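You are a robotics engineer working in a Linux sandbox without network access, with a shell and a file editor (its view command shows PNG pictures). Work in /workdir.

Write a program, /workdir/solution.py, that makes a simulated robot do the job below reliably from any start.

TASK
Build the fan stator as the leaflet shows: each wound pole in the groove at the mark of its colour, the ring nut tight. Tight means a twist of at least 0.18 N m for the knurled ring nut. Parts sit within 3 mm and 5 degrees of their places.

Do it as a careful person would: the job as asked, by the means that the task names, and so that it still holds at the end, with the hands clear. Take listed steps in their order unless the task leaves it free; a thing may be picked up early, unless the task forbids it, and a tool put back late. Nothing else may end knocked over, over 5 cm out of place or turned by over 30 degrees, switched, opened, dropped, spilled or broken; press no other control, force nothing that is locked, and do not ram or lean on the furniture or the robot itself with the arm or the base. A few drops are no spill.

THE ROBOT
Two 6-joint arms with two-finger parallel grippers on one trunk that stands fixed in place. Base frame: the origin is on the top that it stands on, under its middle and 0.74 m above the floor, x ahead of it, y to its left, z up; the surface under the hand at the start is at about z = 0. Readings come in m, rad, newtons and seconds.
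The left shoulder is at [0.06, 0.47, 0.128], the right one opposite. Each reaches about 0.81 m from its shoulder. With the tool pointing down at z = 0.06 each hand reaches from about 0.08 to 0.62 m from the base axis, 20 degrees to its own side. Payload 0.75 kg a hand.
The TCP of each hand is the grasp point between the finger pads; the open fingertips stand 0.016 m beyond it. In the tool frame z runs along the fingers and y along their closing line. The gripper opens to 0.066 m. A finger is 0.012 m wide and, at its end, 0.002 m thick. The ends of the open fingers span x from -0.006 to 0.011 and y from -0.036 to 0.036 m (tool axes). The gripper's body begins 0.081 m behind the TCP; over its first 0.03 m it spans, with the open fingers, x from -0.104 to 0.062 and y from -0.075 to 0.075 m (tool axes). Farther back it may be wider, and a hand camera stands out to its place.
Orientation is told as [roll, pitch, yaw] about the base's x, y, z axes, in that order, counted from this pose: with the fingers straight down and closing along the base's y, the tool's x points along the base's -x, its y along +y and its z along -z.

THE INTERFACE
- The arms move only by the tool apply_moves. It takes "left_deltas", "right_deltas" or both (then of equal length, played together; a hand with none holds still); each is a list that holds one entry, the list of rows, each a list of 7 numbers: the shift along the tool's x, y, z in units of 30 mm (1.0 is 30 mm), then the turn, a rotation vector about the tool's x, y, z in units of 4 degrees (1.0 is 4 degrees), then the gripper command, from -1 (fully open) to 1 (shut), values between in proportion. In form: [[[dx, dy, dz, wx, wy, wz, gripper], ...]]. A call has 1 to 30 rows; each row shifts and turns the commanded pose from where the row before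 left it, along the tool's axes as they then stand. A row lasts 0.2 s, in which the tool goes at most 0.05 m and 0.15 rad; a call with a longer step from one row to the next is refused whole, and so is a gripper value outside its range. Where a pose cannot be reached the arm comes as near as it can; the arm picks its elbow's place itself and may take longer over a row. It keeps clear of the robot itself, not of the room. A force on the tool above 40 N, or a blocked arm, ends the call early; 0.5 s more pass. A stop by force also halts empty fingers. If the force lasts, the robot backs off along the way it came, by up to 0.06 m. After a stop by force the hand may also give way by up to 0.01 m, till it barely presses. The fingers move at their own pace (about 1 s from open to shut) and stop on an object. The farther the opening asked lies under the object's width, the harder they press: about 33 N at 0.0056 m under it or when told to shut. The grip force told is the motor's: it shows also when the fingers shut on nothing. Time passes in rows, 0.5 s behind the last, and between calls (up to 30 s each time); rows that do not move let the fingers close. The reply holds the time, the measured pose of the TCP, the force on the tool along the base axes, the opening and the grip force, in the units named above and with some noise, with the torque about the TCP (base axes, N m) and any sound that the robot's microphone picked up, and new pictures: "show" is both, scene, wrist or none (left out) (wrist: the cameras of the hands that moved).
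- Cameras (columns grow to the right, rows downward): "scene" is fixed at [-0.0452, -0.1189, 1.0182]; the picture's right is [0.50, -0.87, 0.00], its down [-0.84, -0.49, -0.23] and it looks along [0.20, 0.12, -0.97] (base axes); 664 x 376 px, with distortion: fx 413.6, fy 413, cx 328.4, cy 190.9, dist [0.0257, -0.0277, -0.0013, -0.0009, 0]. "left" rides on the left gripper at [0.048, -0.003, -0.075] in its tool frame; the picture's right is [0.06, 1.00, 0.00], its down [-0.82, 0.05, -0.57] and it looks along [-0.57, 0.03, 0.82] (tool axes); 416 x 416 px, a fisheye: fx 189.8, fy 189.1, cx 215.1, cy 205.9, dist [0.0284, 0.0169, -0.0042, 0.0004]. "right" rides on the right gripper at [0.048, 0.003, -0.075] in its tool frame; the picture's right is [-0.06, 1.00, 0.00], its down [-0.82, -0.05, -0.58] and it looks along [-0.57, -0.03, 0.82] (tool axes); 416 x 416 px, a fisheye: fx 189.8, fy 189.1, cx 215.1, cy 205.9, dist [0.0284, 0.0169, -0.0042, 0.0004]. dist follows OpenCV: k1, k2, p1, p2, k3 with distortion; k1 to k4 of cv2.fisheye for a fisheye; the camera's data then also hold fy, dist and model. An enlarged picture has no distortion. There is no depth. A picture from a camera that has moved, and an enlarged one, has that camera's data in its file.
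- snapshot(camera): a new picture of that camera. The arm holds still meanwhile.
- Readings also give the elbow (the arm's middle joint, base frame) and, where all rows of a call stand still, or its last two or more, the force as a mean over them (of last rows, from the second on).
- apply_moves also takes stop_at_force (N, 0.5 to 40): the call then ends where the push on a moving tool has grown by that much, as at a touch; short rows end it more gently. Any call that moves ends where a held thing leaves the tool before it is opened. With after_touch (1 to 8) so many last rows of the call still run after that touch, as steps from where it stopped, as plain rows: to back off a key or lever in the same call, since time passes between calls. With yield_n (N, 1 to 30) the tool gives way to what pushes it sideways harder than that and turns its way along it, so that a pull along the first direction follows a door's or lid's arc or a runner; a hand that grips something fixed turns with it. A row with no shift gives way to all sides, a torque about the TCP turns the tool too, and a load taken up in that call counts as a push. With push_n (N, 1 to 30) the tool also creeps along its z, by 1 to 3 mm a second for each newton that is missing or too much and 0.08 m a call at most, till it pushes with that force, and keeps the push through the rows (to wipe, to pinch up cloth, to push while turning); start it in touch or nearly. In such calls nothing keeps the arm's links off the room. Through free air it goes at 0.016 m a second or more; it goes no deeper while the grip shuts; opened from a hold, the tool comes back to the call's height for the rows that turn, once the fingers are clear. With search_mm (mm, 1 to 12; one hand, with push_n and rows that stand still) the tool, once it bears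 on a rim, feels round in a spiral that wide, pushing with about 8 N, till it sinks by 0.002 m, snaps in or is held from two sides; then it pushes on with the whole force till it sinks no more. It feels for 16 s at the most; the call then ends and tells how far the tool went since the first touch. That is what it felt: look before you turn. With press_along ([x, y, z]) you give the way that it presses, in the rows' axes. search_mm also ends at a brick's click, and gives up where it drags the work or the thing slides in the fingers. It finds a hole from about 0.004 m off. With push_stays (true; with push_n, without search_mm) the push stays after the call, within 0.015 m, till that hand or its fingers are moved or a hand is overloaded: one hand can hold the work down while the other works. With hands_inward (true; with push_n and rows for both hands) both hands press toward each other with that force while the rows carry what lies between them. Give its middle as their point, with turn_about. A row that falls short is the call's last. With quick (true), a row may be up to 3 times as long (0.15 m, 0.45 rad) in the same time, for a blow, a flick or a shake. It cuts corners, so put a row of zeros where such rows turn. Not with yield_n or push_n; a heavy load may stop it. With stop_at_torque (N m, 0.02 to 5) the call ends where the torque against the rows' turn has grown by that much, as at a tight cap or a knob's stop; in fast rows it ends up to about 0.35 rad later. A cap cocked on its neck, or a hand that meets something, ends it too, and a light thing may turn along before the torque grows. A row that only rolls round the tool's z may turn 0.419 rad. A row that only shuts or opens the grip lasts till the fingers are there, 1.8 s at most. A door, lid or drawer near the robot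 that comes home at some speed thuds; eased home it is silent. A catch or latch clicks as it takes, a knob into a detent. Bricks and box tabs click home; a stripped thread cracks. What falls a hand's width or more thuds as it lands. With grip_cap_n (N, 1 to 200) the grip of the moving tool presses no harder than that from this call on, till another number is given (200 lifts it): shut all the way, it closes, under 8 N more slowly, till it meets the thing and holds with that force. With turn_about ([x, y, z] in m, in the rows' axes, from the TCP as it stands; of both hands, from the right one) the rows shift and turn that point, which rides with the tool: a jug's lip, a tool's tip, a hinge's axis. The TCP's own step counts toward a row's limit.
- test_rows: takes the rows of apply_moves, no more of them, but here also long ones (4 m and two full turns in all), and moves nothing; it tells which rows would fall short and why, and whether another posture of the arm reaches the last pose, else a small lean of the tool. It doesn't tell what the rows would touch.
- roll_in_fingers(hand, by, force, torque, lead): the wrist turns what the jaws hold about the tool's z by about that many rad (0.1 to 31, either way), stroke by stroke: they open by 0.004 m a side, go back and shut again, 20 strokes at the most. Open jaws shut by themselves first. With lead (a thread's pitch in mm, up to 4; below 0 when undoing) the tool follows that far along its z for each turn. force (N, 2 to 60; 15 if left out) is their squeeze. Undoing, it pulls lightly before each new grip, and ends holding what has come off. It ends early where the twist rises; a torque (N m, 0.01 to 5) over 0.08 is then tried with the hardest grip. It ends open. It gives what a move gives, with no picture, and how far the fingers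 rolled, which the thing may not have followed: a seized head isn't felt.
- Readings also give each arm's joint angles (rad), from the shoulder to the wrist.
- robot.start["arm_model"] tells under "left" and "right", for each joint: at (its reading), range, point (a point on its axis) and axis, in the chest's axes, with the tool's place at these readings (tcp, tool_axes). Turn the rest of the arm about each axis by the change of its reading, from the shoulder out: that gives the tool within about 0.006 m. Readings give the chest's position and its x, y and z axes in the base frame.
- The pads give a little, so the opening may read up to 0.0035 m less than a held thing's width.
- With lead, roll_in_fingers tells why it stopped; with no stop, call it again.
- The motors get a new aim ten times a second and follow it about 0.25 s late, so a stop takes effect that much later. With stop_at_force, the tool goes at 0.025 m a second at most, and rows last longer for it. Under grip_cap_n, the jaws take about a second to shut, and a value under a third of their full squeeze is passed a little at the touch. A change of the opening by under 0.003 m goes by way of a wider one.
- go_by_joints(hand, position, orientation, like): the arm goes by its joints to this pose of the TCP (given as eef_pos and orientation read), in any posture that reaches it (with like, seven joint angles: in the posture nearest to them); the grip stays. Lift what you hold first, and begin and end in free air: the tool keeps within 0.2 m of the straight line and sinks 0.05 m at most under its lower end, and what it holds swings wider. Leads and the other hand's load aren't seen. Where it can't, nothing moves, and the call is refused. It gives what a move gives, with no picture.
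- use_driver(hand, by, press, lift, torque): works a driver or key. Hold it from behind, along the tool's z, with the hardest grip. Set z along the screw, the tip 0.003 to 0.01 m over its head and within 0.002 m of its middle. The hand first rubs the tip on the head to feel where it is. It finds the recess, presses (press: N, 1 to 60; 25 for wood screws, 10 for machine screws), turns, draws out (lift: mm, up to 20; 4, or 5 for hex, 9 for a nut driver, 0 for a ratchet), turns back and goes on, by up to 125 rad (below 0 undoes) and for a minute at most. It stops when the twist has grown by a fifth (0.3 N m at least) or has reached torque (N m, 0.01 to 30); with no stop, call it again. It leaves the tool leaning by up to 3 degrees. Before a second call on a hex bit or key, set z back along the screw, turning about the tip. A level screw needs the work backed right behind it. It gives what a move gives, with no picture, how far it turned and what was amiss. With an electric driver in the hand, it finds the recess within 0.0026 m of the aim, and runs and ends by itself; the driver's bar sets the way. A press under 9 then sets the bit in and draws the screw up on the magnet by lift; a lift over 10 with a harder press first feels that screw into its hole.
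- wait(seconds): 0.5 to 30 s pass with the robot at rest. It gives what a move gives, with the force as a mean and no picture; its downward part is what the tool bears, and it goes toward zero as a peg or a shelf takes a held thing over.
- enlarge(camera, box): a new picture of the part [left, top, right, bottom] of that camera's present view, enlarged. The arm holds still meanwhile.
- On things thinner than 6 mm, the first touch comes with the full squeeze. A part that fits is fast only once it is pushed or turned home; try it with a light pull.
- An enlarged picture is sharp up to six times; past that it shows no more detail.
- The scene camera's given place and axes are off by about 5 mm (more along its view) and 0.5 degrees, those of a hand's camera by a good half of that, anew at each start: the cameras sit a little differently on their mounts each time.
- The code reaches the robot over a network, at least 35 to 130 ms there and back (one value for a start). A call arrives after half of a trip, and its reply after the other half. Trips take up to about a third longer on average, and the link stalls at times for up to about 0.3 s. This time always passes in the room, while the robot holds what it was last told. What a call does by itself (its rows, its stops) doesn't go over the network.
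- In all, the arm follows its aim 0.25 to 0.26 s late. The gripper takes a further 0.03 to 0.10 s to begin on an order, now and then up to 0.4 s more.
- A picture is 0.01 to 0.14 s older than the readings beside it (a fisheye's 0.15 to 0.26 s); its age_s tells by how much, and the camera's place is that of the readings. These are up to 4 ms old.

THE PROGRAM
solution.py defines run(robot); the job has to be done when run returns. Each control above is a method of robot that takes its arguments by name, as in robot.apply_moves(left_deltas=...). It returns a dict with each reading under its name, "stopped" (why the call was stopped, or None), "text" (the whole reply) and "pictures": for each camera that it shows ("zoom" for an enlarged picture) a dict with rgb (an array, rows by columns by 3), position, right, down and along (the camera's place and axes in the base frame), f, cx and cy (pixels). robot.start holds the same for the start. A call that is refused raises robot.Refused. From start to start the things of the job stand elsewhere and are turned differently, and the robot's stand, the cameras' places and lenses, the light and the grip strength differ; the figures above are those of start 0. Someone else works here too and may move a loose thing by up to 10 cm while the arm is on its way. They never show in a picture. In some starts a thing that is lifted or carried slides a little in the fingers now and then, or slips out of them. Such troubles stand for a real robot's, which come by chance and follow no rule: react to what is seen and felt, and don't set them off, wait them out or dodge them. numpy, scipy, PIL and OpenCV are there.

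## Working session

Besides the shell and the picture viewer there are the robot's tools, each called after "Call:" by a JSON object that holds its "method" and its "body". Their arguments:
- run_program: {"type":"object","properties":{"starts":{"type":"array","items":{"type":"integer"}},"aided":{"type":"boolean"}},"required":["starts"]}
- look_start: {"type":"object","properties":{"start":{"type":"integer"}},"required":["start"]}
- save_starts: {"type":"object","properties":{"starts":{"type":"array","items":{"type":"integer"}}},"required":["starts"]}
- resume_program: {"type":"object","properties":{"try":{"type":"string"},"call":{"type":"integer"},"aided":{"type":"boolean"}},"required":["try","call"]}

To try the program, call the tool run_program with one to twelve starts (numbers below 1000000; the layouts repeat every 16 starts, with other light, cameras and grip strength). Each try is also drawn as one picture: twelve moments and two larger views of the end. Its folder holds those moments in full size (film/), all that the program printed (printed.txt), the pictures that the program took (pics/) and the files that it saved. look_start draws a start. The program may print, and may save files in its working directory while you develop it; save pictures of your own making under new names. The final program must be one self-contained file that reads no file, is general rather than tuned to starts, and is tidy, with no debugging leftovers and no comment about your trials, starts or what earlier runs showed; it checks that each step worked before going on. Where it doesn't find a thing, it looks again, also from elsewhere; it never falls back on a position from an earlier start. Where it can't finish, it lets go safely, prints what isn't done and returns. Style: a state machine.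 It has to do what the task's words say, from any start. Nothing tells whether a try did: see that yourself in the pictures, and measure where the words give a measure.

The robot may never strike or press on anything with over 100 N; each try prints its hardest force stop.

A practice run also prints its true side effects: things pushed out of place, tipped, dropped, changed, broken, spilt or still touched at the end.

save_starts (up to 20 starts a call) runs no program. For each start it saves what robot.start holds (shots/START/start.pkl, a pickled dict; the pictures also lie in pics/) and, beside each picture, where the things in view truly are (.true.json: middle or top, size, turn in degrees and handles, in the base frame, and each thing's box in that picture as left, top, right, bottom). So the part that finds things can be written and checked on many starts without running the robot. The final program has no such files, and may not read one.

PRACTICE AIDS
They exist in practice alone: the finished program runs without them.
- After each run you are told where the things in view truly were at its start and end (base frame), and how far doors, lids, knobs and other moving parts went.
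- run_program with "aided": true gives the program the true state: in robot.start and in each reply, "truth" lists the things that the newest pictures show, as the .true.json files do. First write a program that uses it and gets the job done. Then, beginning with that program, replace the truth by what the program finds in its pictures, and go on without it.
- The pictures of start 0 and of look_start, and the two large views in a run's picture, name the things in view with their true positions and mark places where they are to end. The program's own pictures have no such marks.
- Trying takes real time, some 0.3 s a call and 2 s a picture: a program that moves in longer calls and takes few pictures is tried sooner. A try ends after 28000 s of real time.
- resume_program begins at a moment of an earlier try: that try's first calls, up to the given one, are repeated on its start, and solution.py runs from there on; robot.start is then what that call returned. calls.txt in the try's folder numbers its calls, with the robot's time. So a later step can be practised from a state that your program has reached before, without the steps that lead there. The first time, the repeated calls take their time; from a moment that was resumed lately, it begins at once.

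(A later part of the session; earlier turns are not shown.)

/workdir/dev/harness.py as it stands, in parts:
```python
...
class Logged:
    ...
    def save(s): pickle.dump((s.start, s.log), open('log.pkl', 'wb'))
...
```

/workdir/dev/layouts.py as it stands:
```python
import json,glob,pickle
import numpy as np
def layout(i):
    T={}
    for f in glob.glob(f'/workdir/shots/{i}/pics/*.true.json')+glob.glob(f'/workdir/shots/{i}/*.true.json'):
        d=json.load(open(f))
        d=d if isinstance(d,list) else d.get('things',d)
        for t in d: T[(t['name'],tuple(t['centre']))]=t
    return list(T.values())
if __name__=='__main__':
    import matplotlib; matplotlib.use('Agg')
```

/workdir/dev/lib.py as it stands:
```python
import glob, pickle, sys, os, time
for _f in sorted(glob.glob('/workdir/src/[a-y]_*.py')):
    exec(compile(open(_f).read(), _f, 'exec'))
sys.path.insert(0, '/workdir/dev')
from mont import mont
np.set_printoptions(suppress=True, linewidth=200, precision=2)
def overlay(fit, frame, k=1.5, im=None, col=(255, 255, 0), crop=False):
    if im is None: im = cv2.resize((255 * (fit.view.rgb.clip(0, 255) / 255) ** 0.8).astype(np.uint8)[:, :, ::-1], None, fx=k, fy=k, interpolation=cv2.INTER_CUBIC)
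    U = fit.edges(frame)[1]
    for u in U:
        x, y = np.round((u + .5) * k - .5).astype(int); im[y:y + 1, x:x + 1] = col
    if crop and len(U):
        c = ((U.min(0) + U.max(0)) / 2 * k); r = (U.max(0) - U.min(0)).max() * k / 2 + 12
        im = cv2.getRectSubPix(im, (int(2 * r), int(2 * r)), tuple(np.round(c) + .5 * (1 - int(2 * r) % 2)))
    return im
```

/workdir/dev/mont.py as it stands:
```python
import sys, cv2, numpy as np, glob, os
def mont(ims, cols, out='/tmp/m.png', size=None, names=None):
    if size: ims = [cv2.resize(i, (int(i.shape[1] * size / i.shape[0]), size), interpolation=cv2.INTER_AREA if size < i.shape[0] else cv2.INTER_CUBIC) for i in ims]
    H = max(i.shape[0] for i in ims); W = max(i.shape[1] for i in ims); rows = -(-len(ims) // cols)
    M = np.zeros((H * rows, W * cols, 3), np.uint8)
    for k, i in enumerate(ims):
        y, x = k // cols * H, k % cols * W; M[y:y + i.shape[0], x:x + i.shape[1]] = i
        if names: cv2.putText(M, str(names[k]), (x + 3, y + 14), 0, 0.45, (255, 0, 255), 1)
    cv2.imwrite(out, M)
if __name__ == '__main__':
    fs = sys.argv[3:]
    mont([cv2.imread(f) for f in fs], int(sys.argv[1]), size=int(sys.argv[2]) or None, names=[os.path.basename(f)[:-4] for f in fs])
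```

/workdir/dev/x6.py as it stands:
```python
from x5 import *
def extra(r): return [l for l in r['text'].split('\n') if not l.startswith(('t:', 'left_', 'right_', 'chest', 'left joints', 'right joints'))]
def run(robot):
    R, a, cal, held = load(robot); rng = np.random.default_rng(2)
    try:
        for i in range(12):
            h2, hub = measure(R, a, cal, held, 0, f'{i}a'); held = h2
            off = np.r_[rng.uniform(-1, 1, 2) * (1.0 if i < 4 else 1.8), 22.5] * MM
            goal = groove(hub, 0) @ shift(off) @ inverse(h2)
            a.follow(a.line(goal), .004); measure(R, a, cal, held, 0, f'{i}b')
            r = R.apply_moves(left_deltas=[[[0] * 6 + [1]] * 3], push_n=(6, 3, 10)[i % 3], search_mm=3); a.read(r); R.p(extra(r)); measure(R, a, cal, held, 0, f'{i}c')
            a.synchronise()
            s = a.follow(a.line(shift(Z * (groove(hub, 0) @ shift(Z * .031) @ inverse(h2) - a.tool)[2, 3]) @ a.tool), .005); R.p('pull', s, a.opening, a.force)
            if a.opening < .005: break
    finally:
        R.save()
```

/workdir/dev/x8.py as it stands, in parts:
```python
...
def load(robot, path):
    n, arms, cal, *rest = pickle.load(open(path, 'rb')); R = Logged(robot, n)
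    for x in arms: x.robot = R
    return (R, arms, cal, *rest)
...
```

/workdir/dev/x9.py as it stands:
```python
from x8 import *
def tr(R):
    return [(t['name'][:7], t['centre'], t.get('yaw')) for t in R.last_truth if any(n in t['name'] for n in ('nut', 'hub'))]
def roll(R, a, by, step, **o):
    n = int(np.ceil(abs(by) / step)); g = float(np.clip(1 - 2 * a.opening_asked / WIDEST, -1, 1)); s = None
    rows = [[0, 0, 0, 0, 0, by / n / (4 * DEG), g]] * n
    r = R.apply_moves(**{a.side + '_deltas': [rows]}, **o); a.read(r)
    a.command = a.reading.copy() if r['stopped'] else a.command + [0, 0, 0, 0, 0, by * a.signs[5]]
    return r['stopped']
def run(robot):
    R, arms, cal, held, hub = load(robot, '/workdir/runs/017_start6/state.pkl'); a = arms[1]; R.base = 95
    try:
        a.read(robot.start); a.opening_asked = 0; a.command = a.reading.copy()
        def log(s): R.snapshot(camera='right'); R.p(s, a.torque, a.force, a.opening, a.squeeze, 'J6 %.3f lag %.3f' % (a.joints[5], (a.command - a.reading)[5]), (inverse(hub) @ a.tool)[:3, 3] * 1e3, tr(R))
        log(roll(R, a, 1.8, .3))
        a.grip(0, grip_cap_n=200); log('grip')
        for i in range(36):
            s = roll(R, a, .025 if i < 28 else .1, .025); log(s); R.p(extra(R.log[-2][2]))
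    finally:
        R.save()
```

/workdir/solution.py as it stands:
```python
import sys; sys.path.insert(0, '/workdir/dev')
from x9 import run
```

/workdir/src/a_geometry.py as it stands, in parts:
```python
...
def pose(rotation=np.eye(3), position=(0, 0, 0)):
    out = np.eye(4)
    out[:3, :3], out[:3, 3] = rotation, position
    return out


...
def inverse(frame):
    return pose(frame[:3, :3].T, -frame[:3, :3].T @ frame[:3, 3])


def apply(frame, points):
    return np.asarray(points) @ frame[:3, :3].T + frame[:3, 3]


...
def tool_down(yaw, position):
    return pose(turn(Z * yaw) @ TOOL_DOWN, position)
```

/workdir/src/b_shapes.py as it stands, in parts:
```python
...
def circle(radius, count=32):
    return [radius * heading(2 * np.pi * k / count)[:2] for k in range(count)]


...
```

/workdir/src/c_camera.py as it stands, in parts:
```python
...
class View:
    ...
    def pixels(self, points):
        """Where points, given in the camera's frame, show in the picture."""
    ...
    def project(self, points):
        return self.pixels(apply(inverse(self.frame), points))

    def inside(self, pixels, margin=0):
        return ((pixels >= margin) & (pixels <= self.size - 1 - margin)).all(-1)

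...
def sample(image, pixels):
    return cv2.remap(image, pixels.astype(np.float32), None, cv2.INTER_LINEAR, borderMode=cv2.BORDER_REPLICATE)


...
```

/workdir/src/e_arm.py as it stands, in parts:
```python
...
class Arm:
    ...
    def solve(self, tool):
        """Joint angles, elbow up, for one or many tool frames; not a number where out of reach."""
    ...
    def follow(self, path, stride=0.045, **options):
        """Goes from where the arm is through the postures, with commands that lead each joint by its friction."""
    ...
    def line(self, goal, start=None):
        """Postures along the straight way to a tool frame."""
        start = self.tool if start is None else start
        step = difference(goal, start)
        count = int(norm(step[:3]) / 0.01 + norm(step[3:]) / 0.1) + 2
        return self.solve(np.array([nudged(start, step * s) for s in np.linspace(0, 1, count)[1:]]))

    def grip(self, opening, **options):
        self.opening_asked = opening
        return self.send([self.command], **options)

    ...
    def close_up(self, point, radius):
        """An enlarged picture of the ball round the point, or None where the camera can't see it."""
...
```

```bash
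cd /workdir
cat > dev/drawlay.py <<'E'
from layouts import *
import cv2, sys
from mont import mont
ims=[]
for i in range(16):
    im=np.full((300,400,3),255,np.uint8); k=340
    f=lambda x,y:(int(200-y*k),int(250-x*k))
    for t in sorted(layout(i),key=lambda t:-t['size'][0]):
        c=t['centre'];n=t['name']; col=(0,0,220) if n.startswith('red') else (0,190,220) if n.startswith('yel') else (220,80,0) if n.startswith('blue') else (90,90,90)
        a=np.radians(t['yaw']); R=np.array([[np.cos(a),-np.sin(a)],[np.sin(a),np.cos(a)]])
        P=np.array([f(*(c[:2]+R@(np.array(s)*t['size'][:2])/2)) for s in [(1,1),(1,-1),(-1,-1),(-1,1)]])
        if 'wound' in n and t['tilt']>3: cv2.fillPoly(im,[P],col); cv2.putText(im,'%d'%t['tilt'],tuple(P[0]),0,.35,(0,0,0))
        else: cv2.polylines(im,[P],True,col,1)
    for s in (1,-1):
        cv2.circle(im,f(.06,s*.47),4,(0,0,0),-1); cv2.circle(im,f(.06,s*.47),int(.58*k),(200,200,200),1)
    cv2.circle(im,f(0,0),int(.04*k),(0,0,0),1); cv2.rectangle(im,(0,0),(399,299),(0,0,0))
    ims.append(im)
mont(ims,4,names=list(range(16)))
for i in (13,14):
    for t in layout(i): print(i,t['name'],t['centre'],t['size'],t['yaw'],t['tilt'])
E
cd dev; python3 drawlay.py
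```

```text
13 red wound pole [0.345, 0.172, 0.031] [0.038, 0.034, 0.045] -105.0 0
13 yellow wound pole [0.195, 0.26, 0.031] [0.038, 0.034, 0.045] -30.0 0
13 blue wound pole [0.271, -0.336, 0.031] [0.038, 0.034, 0.045] -6.0 0
13 red wound pole [0.176, 0.079, 0.012] [0.038, 0.034, 0.045] -65.0 90
13 yellow wound pole [0.1, -0.325, 0.023] [0.038, 0.034, 0.045] -131.0 0
13 blue wound pole [0.3, 0.315, 0.023] [0.038, 0.034, 0.045] 124.0 0
13 red wound pole [0.201, -0.231, 0.031] [0.038, 0.034, 0.045] 54.0 0
13 yellow wound pole [0.344, 0.102, 0.031] [0.038, 0.034, 0.045] -84.0 0
13 blue wound pole [0.121, 0.141, 0.023] [0.038, 0.034, 0.045] -129.0 0
13 connection ring [0.327, -0.243, 0.013] [0.054, 0.054, 0.01] -19.0 0
13 knurled ring nut [0.355, -0.396, 0.012] [0.028, 0.028, 0.013] 92.0 27
13 pole board [0.288, 0.179, 0.004] [0.2, 0.17, 0.008] -83.0 0
13 ring board [0.28, -0.298, 0.004] [0.2, 0.17, 0.008] -84.0 0
13 varnish tin [0.64, 0.47, 0.06] [0.1, 0.1, 0.12] -78.0 0
13 grease tin [0.66, -0.56, 0.03] [0.072, 0.072, 0.06] -78.0 0
13 flux tin [0.59, -0.64, 0.018] [0.056, 0.056, 0.035] -78.0 0
14 red wound pole [0.242, 0.151, 0.031] [0.038, 0.034, 0.045] -75.0 0
14 yellow wound pole [0.081, 0.319, 0.023] [0.038, 0.034, 0.045] -37.0 0
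14 blue wound pole [0.086, -0.277, 0.019] [0.038, 0.034, 0.045] 87.0 90
14 red wound pole [0.158, 0.107, 0.031] [0.038, 0.034, 0.045] -140.0 0
14 yellow wound pole [0.196, -0.3, 0.031] [0.038, 0.034, 0.045] 98.0 0
14 blue wound pole [0.373, 0.318, 0.023] [0.038, 0.034, 0.045] -12.0 0
14 red wound pole [0.064, -0.167, 0.023] [0.038, 0.034, 0.045] 31.0 0
14 yellow wound pole [0.262, 0.067, 0.031] [0.038, 0.034, 0.045] 75.0 0
14 blue wound pole [0.03, 0.182, 0.023] [0.038, 0.034, 0.045] -118.0 0
14 connection ring [0.245, -0.229, 0.013] [0.054, 0.054, 0.01] -74.0 0
14 knurled ring nut [0.257, -0.303, 0.015] [0.028, 0.028, 0.013] 82.0 0
14 varnish tin [0.59, 0.47, 0.06] [0.1, 0.1, 0.12] -78.0 0
14 ring board [0.22, -0.275, 0.004] [0.2, 0.17, 0.008] -90.0 0
14 pole board [0.239, 0.155, 0.004] [0.2, 0.17, 0.008] -99.0 0
```

View /tmp/m.png

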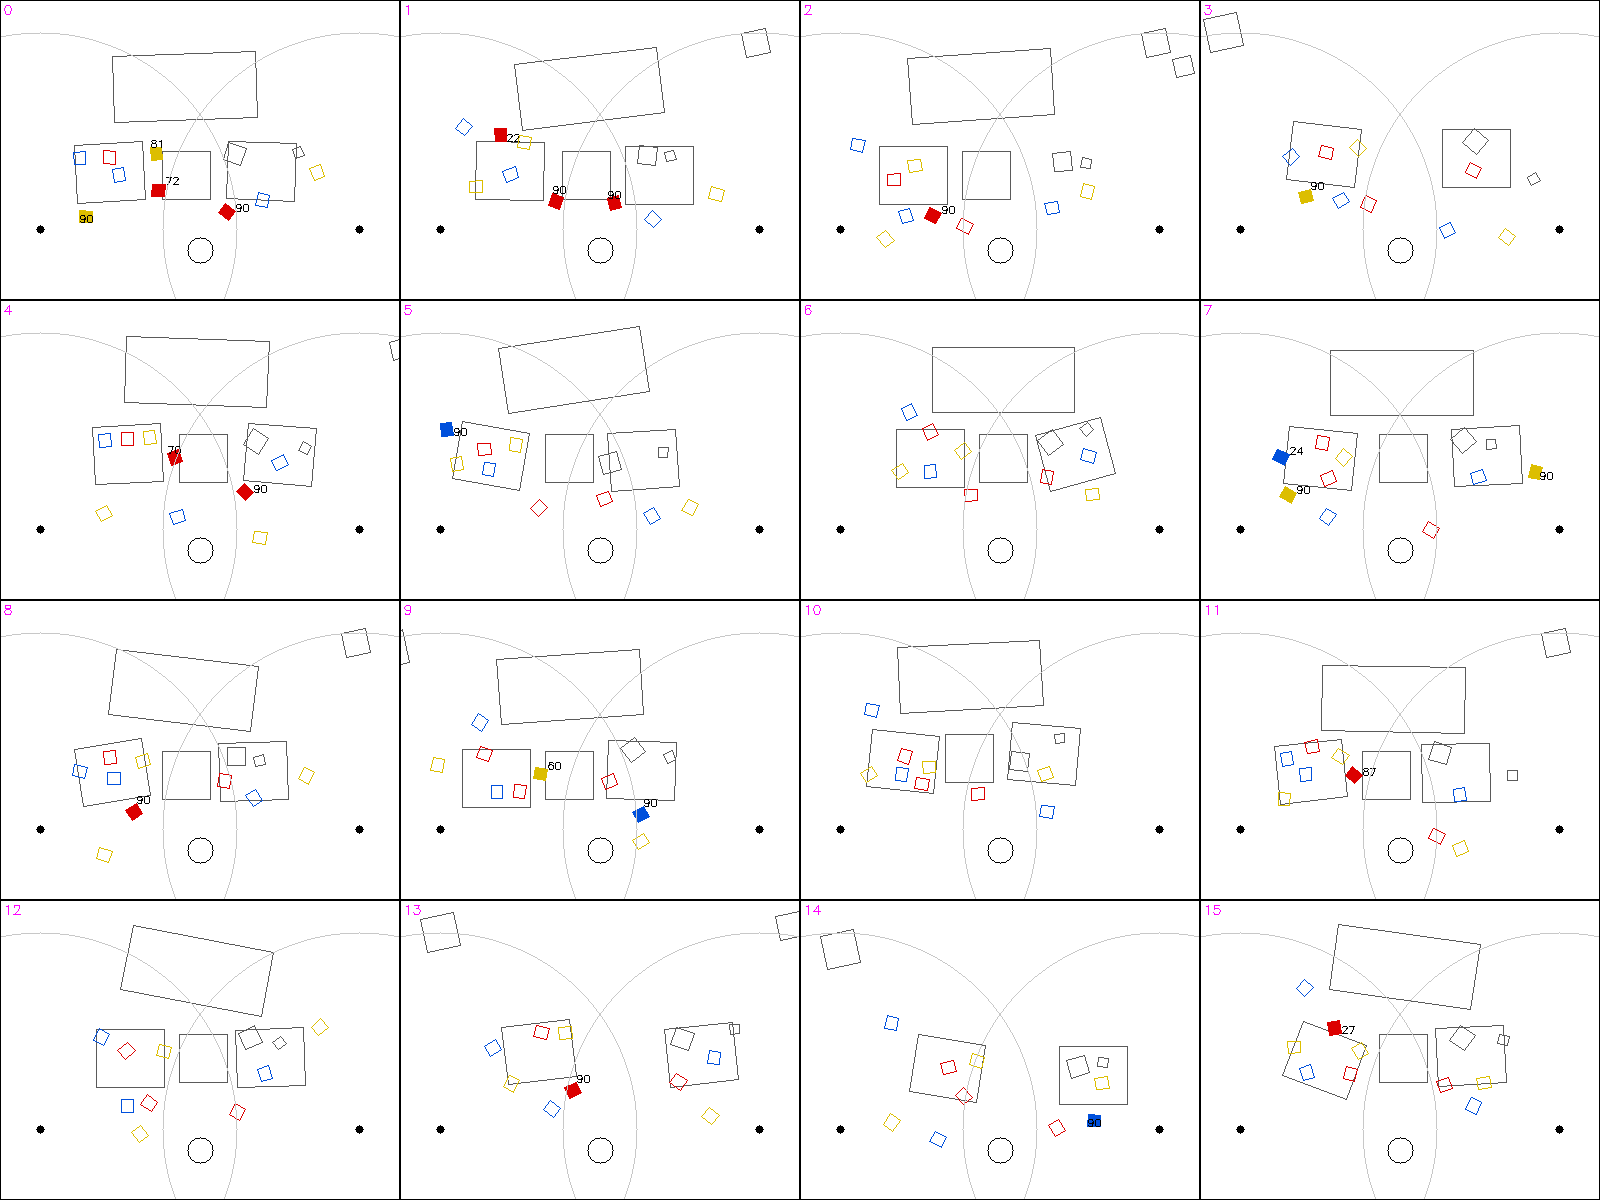

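```bash
cd /workdir; cat > dev/x10.py <<'E'
from x8 import *
def run(robot):
    R, arms, cal, T = load(robot, '/workdir/runs/016_start6/state.pkl'); L, a = arms; V = []
    try:
        C = np.array([.16, -.03, .22])
        a.follow([a.solve(tool_down(0, C))])
        for op in (.066, .04, .02, .0):
            a.grip(op); V.append(('own', a.opening, a.close_up(apply(a.tool, [0, 0, 0]), .045), a.tool, a.mount))
        a.grip(.066)
        cam = pose(np.array([[-1, 0, 0], [0, 0, -1], [0, -1, 0.]]).T, C + [0, .26, .05])
        L.follow([L.solve(tool_down(-np.pi / 2, [.25, .3, .25]))]); L.follow([L.solve(cam @ inverse(L.mount))])
        for yaw, op in ((0, .066), (90, .066), (90, .02), (180, .02)):
            a.opening_asked = op; a.follow([a.solve(tool_down(yaw * DEG, C))]); a.grip(op)
            V.append(('side', a.opening, L.close_up(C + Z * .07, .14), a.tool, None)); V.append(('side', a.opening, L.close_up(C + Z * .02, .06), a.tool, None))
    finally:
        pickle.dump(V, open('V.pkl', 'wb')); R.save()
E
sed -i 's/from x9/from x10/' solution.py
```

```text
(no output)
```

Call:
{"method": "resume_program", "body": {"try": "016_start6", "call": 36}}

```text
start 6: the program ran to its end; ended at 83 s after 28 calls; force stops 0; side effects: none; picture: runs/022_start6/film.png
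truly, at the start (base frame, m): red wound pole middle [0.348, 0.205, 0.031], turned 26.0 degrees; yellow wound pole middle [0.231, 0.294, 0.031], turned 125.0 degrees; blue wound pole middle [0.276, -0.26, 0.031], turned 74.0 degrees; red wound pole middle [0.161, 0.085, 0.023], turned -86.0 degrees; yellow wound pole middle [0.163, -0.271, 0.023], turned -85.0 degrees; blue wound pole middle [0.406, 0.267, 0.023], turned 24.0 degrees; red wound pole middle [0.215, -0.138, 0.031], turned 171.0 degrees; yellow wound pole middle [0.292, 0.109, 0.031], turned -51.0 degrees; blue wound pole middle [0.231, 0.205, 0.031], turned -179.0 degrees; connection ring middle [0.317, -0.149, 0.013], turned -144.0 degrees; knurled ring nut middle [0.355, -0.255, 0.015], turned 41.0 degrees; stator hub stand middle [0.27, -0.01, 0.034], turned -90.0 degrees; stator leaflet middle [0.5, -0.01, 0.133], turned -90.0 degrees; ring board middle [0.281, -0.222, 0.004], turned -75.0 degrees; pole board middle [0.27, 0.205, 0.004], turned -90.0 degrees
truly, at the end (base frame, m): red wound pole middle [0.348, 0.205, 0.031], turned 26.0 degrees; yellow wound pole middle [0.231, 0.294, 0.031], turned 125.0 degrees; blue wound pole middle [0.276, -0.26, 0.031], turned 74.0 degrees; red wound pole middle [0.161, 0.085, 0.023], turned -86.0 degrees; yellow wound pole middle [0.163, -0.271, 0.023], turned -85.0 degrees; blue wound pole middle [0.406, 0.267, 0.023], turned 24.0 degrees; red wound pole middle [0.215, -0.138, 0.031], turned 171.0 degrees; yellow wound pole middle [0.292, 0.109, 0.031], turned -51.0 degrees; blue wound pole middle [0.231, 0.205, 0.031], turned -179.0 degrees; connection ring middle [0.317, -0.149, 0.013], turned -144.0 degrees; knurled ring nut middle [0.355,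 -0.255, 0.015], turned 41.0 degrees; stator hub stand middle [0.27, -0.01, 0.034], turned -90.0 degrees; pole board middle [0.27, 0.205, 0.004], turned -90.0 degrees; ring board middle [0.281, -0.222, 0.004], turned -75.0 degrees; stator leaflet middle [0.5, -0.01, 0.133], turned -90.0 degrees
```

```bash
cd /workdir; cat > dev/t1.py <<'E'
from lib import *
V=pickle.load(open('/workdir/runs/022_start6/V.pkl','rb'))
ims=[(255*(v[2].rgb.clip(0,255)/255)**0.55).astype(np.uint8)[:,:,::-1].copy() for v in V]
mont(ims,4,names=['%s %.4f'%v[:2] for v in V])
E
python3 dev/t1.py
```

```text
(no output)
```

View /tmp/m.png

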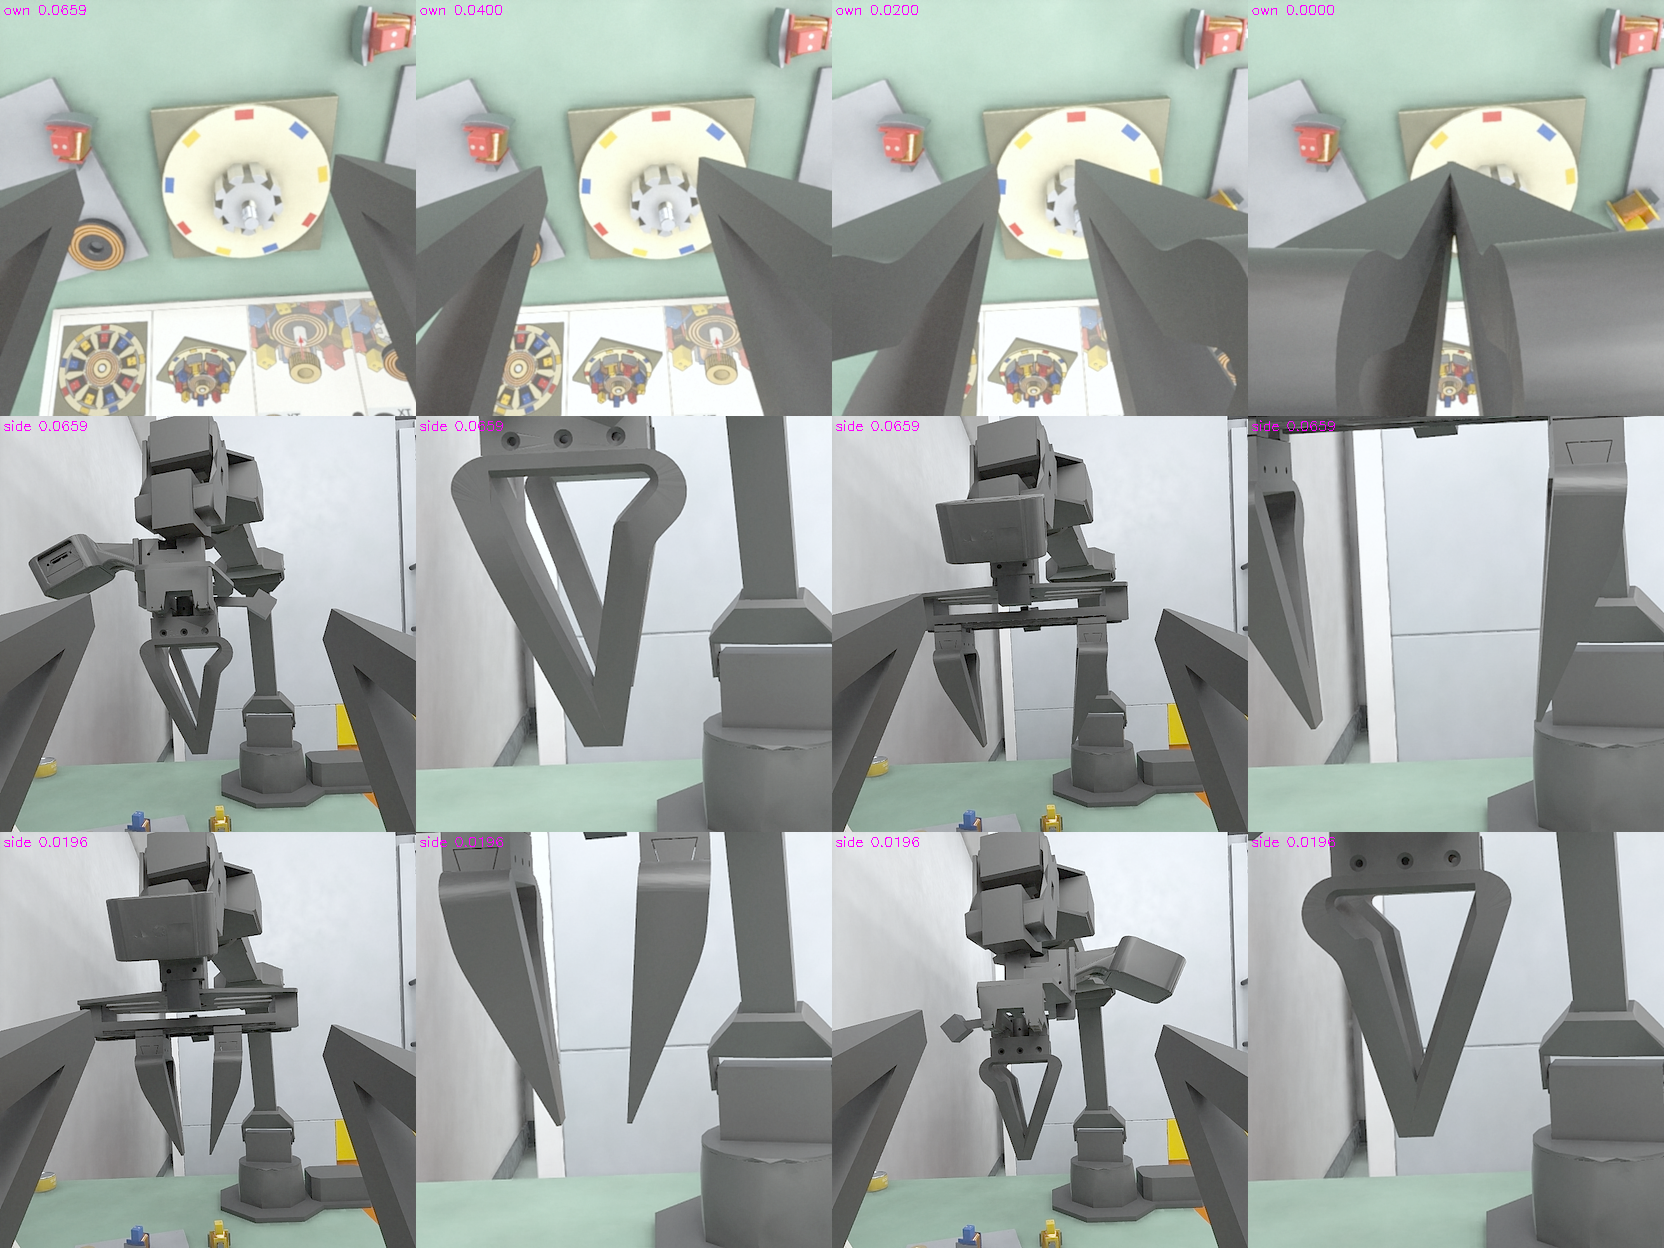

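```bash
cd /workdir; cat > dev/t1.py <<'E'
from lib import *
V=pickle.load(open('/workdir/runs/022_start6/V.pkl','rb'))
ims=[]
def rect(v,tool,ax,off,half,z0,z1,k,gr):
    u,w=np.meshgrid(np.arange(-half,half,1/k),np.arange(z0,z1,1/k)); P=np.zeros(u.shape+(3,)); P[...,ax]=u; P[...,1-ax]=off; P[...,2]=w
    im=sample((255*(v.rgb.clip(0,255)/255)**0.6).astype(np.uint8)[:,:,::-1].copy(),v.project(apply(tool,P*MM)))
    for g in np.arange(-200,201,gr):
        c=(0,0,255) if g==0 else (0,200,255)
        cv2.line(im,(int((g+half)*k),0),(int((g+half)*k),9999),c,1); cv2.line(im,(0,int((g-z0)*k)),(9999,int((g-z0)*k)),c,1)
        cv2.putText(im,str(g),(0,int((g-z0)*k)),0,.35,(255,0,0)); cv2.putText(im,str(g),(int((g+half)*k),10),0,.35,(255,0,0))
    return im
ims=[rect(V[4][2],V[4][3],0,0,130,-220,40,2,20),rect(V[10][2],V[10][3],0,0,130,-220,40,2,20),rect(V[8][2],V[8][3],1,0,130,-220,40,2,20),
     rect(V[5][2],V[5][3],0,33,65,-90,40,4,10),rect(V[11][2],V[11][3],0,-10,65,-90,40,4,10),rect(V[9][2],V[9][3],1,0,65,-90,40,4,10)]
mont(ims,3)
E
python3 dev/t1.py
```

```text
(no output)
```

View /tmp/m.png

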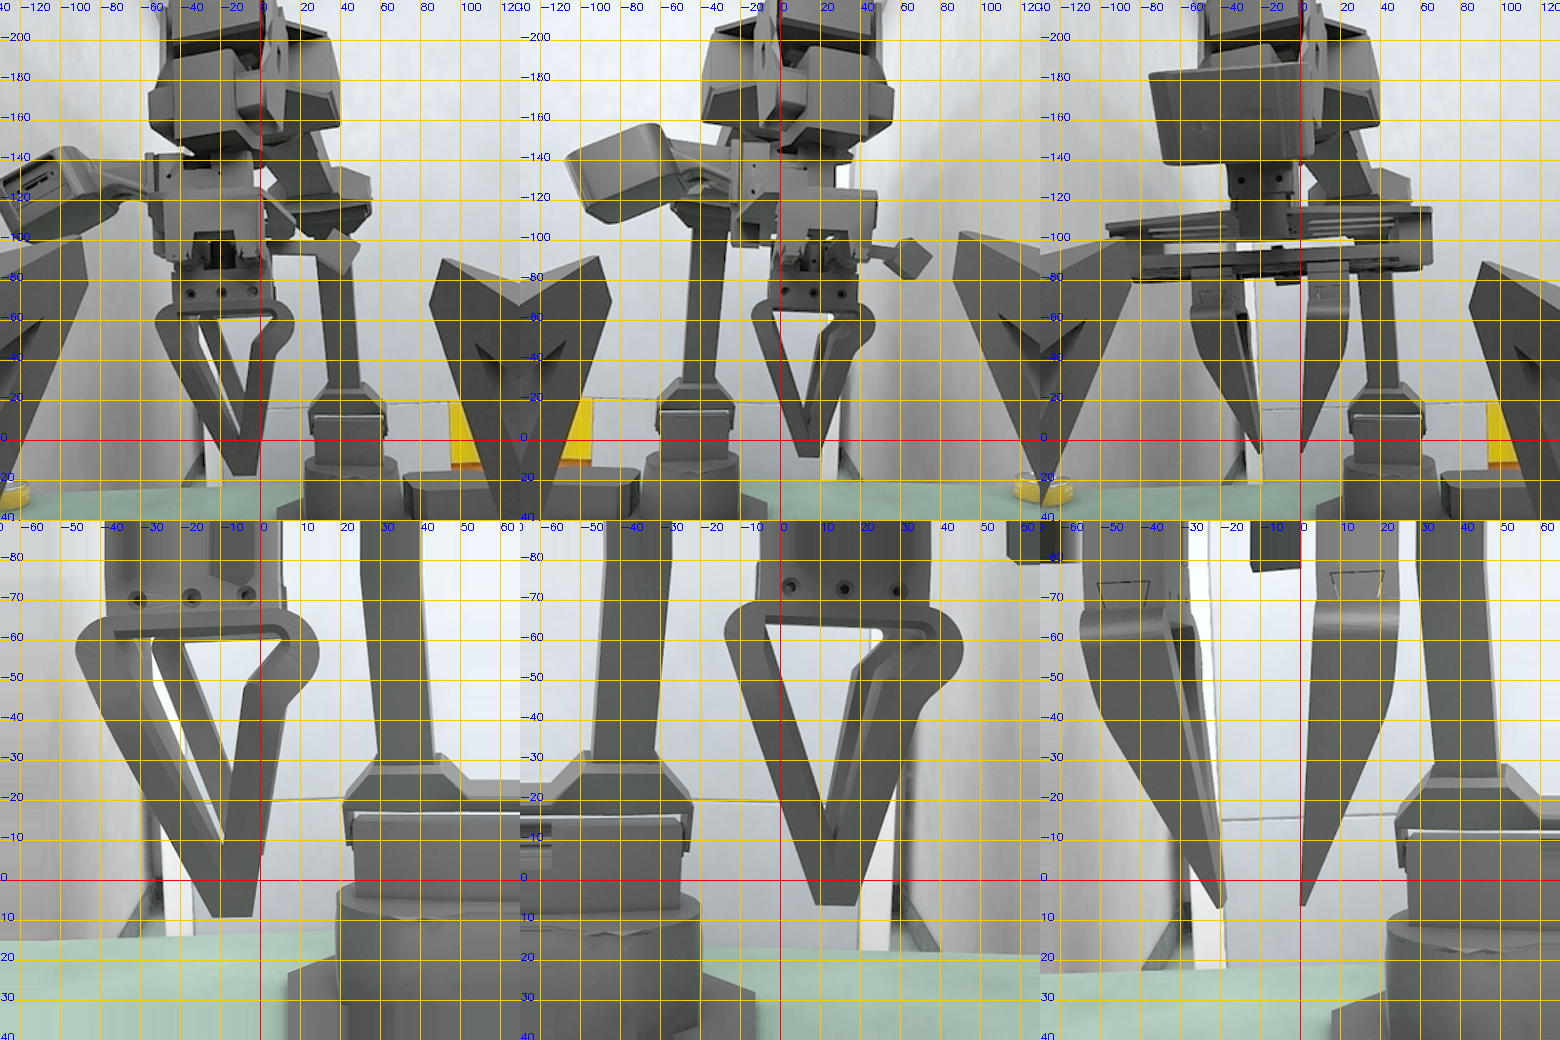

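```bash
cd /workdir; cat > dev/t1.py <<'E'
from lib import *
from scipy.ndimage import distance_transform_edt as edt
V=pickle.load(open('/workdir/runs/022_start6/V.pkl','rb'))[:3]
D=[]
for _,o,v,tool,mount in V:
    g=cv2.GaussianBlur(v.rgb.mean(2),(0,0),.6); m=g<108
    m=cv2.morphologyEx(m.astype(np.uint8),cv2.MORPH_OPEN,np.ones((3,3)))>0
    D.append(cv2.GaussianBlur(np.where(m,.5-edt(m),edt(~m)-.5).astype(np.float32),(0,0),.7))
def pts(p,o,s):
    w,xf,yf,xn,yn=p[3:8]; o=o/2/MM; t=np.linspace(.08,.92,15)[:,None]
    A,B,C=np.array([w,o+.3,16]),np.array([-w,o,16]),np.array([w,o+1.5,16])
    L=[A+(B-A)*t,B+(np.array([xf,o+yf,-30])-B)*t*.8,C+(np.array([xn,o+yn,-30])-C)*t*.3]
    return np.vstack(L)*[1,s,1]*MM
def res(p):
    r=[]
    for (_,o,v,tool,mount),d in zip(V,D):
        for s in (1,-1):
            U=v.pixels(apply(inverse(mount),pts(p,o,s)+p[:3]*MM))
            from scipy.ndimage import map_coordinates
            r.append(map_coordinates(d,U.T[::-1],order=1,mode='nearest')*v.inside(U))
    return np.r_[np.concatenate(r),(p[3:]-[5,-22,2,23,19.5])*.3]
x=least_squares(res,[0,0,0,5,-22,2,23,19.5],loss='soft_l1'); print(x.x,np.median(abs(x.fun)))
ims=[]
for _,o,v,tool,mount in V:
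    im=cv2.resize((255*(v.rgb.clip(0,255)/255)**0.7).astype(np.uint8)[:,:,::-1],None,fx=1.2,fy=1.2)
    for s in (1,-1):
        for u in v.pixels(apply(inverse(mount),pts(x.x,o,s)+x.x[:3]*MM)): cv2.circle(im,tuple(np.round((u+.5)*1.2-.5).astype(int).tolist()),1,(0,0,255),-1)
    ims.append(im)
mont(ims,3); print(V[0][4][:3,3]*1e3)
E
python3 dev/t1.py
```

```text
[  3.46  -0.66  -1.84   5.07 -20.67   4.46  16.1   15.38] 0.36177343130111694
[ 45.8    2.74 -76.18]
```

View /tmp/m.png

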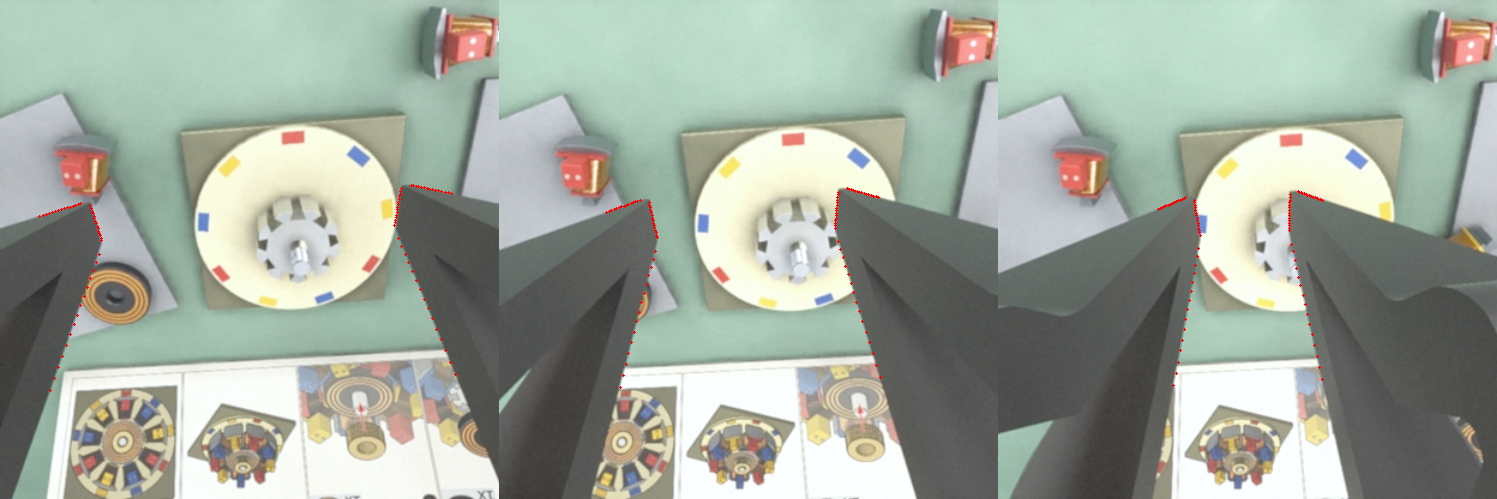

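```bash
cd /workdir
ls shots/0 shots/0/pics; python3 - <<'E'
import sys; sys.path.insert(0,'/workdir/dev')
from mont import *
mont([cv2.imread(glob.glob(f'/workdir/shots/{i}/pics/*scene.png')[0]) for i in range(16)],4,size=226,names=list(range(16)))
E
```

```text
shots/0:
pics
start.pkl

shots/0/pics:
000_left.json
000_left.png
000_left.true.json
000_right.json
000_right.png
000_right.true.json
000_scene.json
000_scene.png
000_scene.true.json
```

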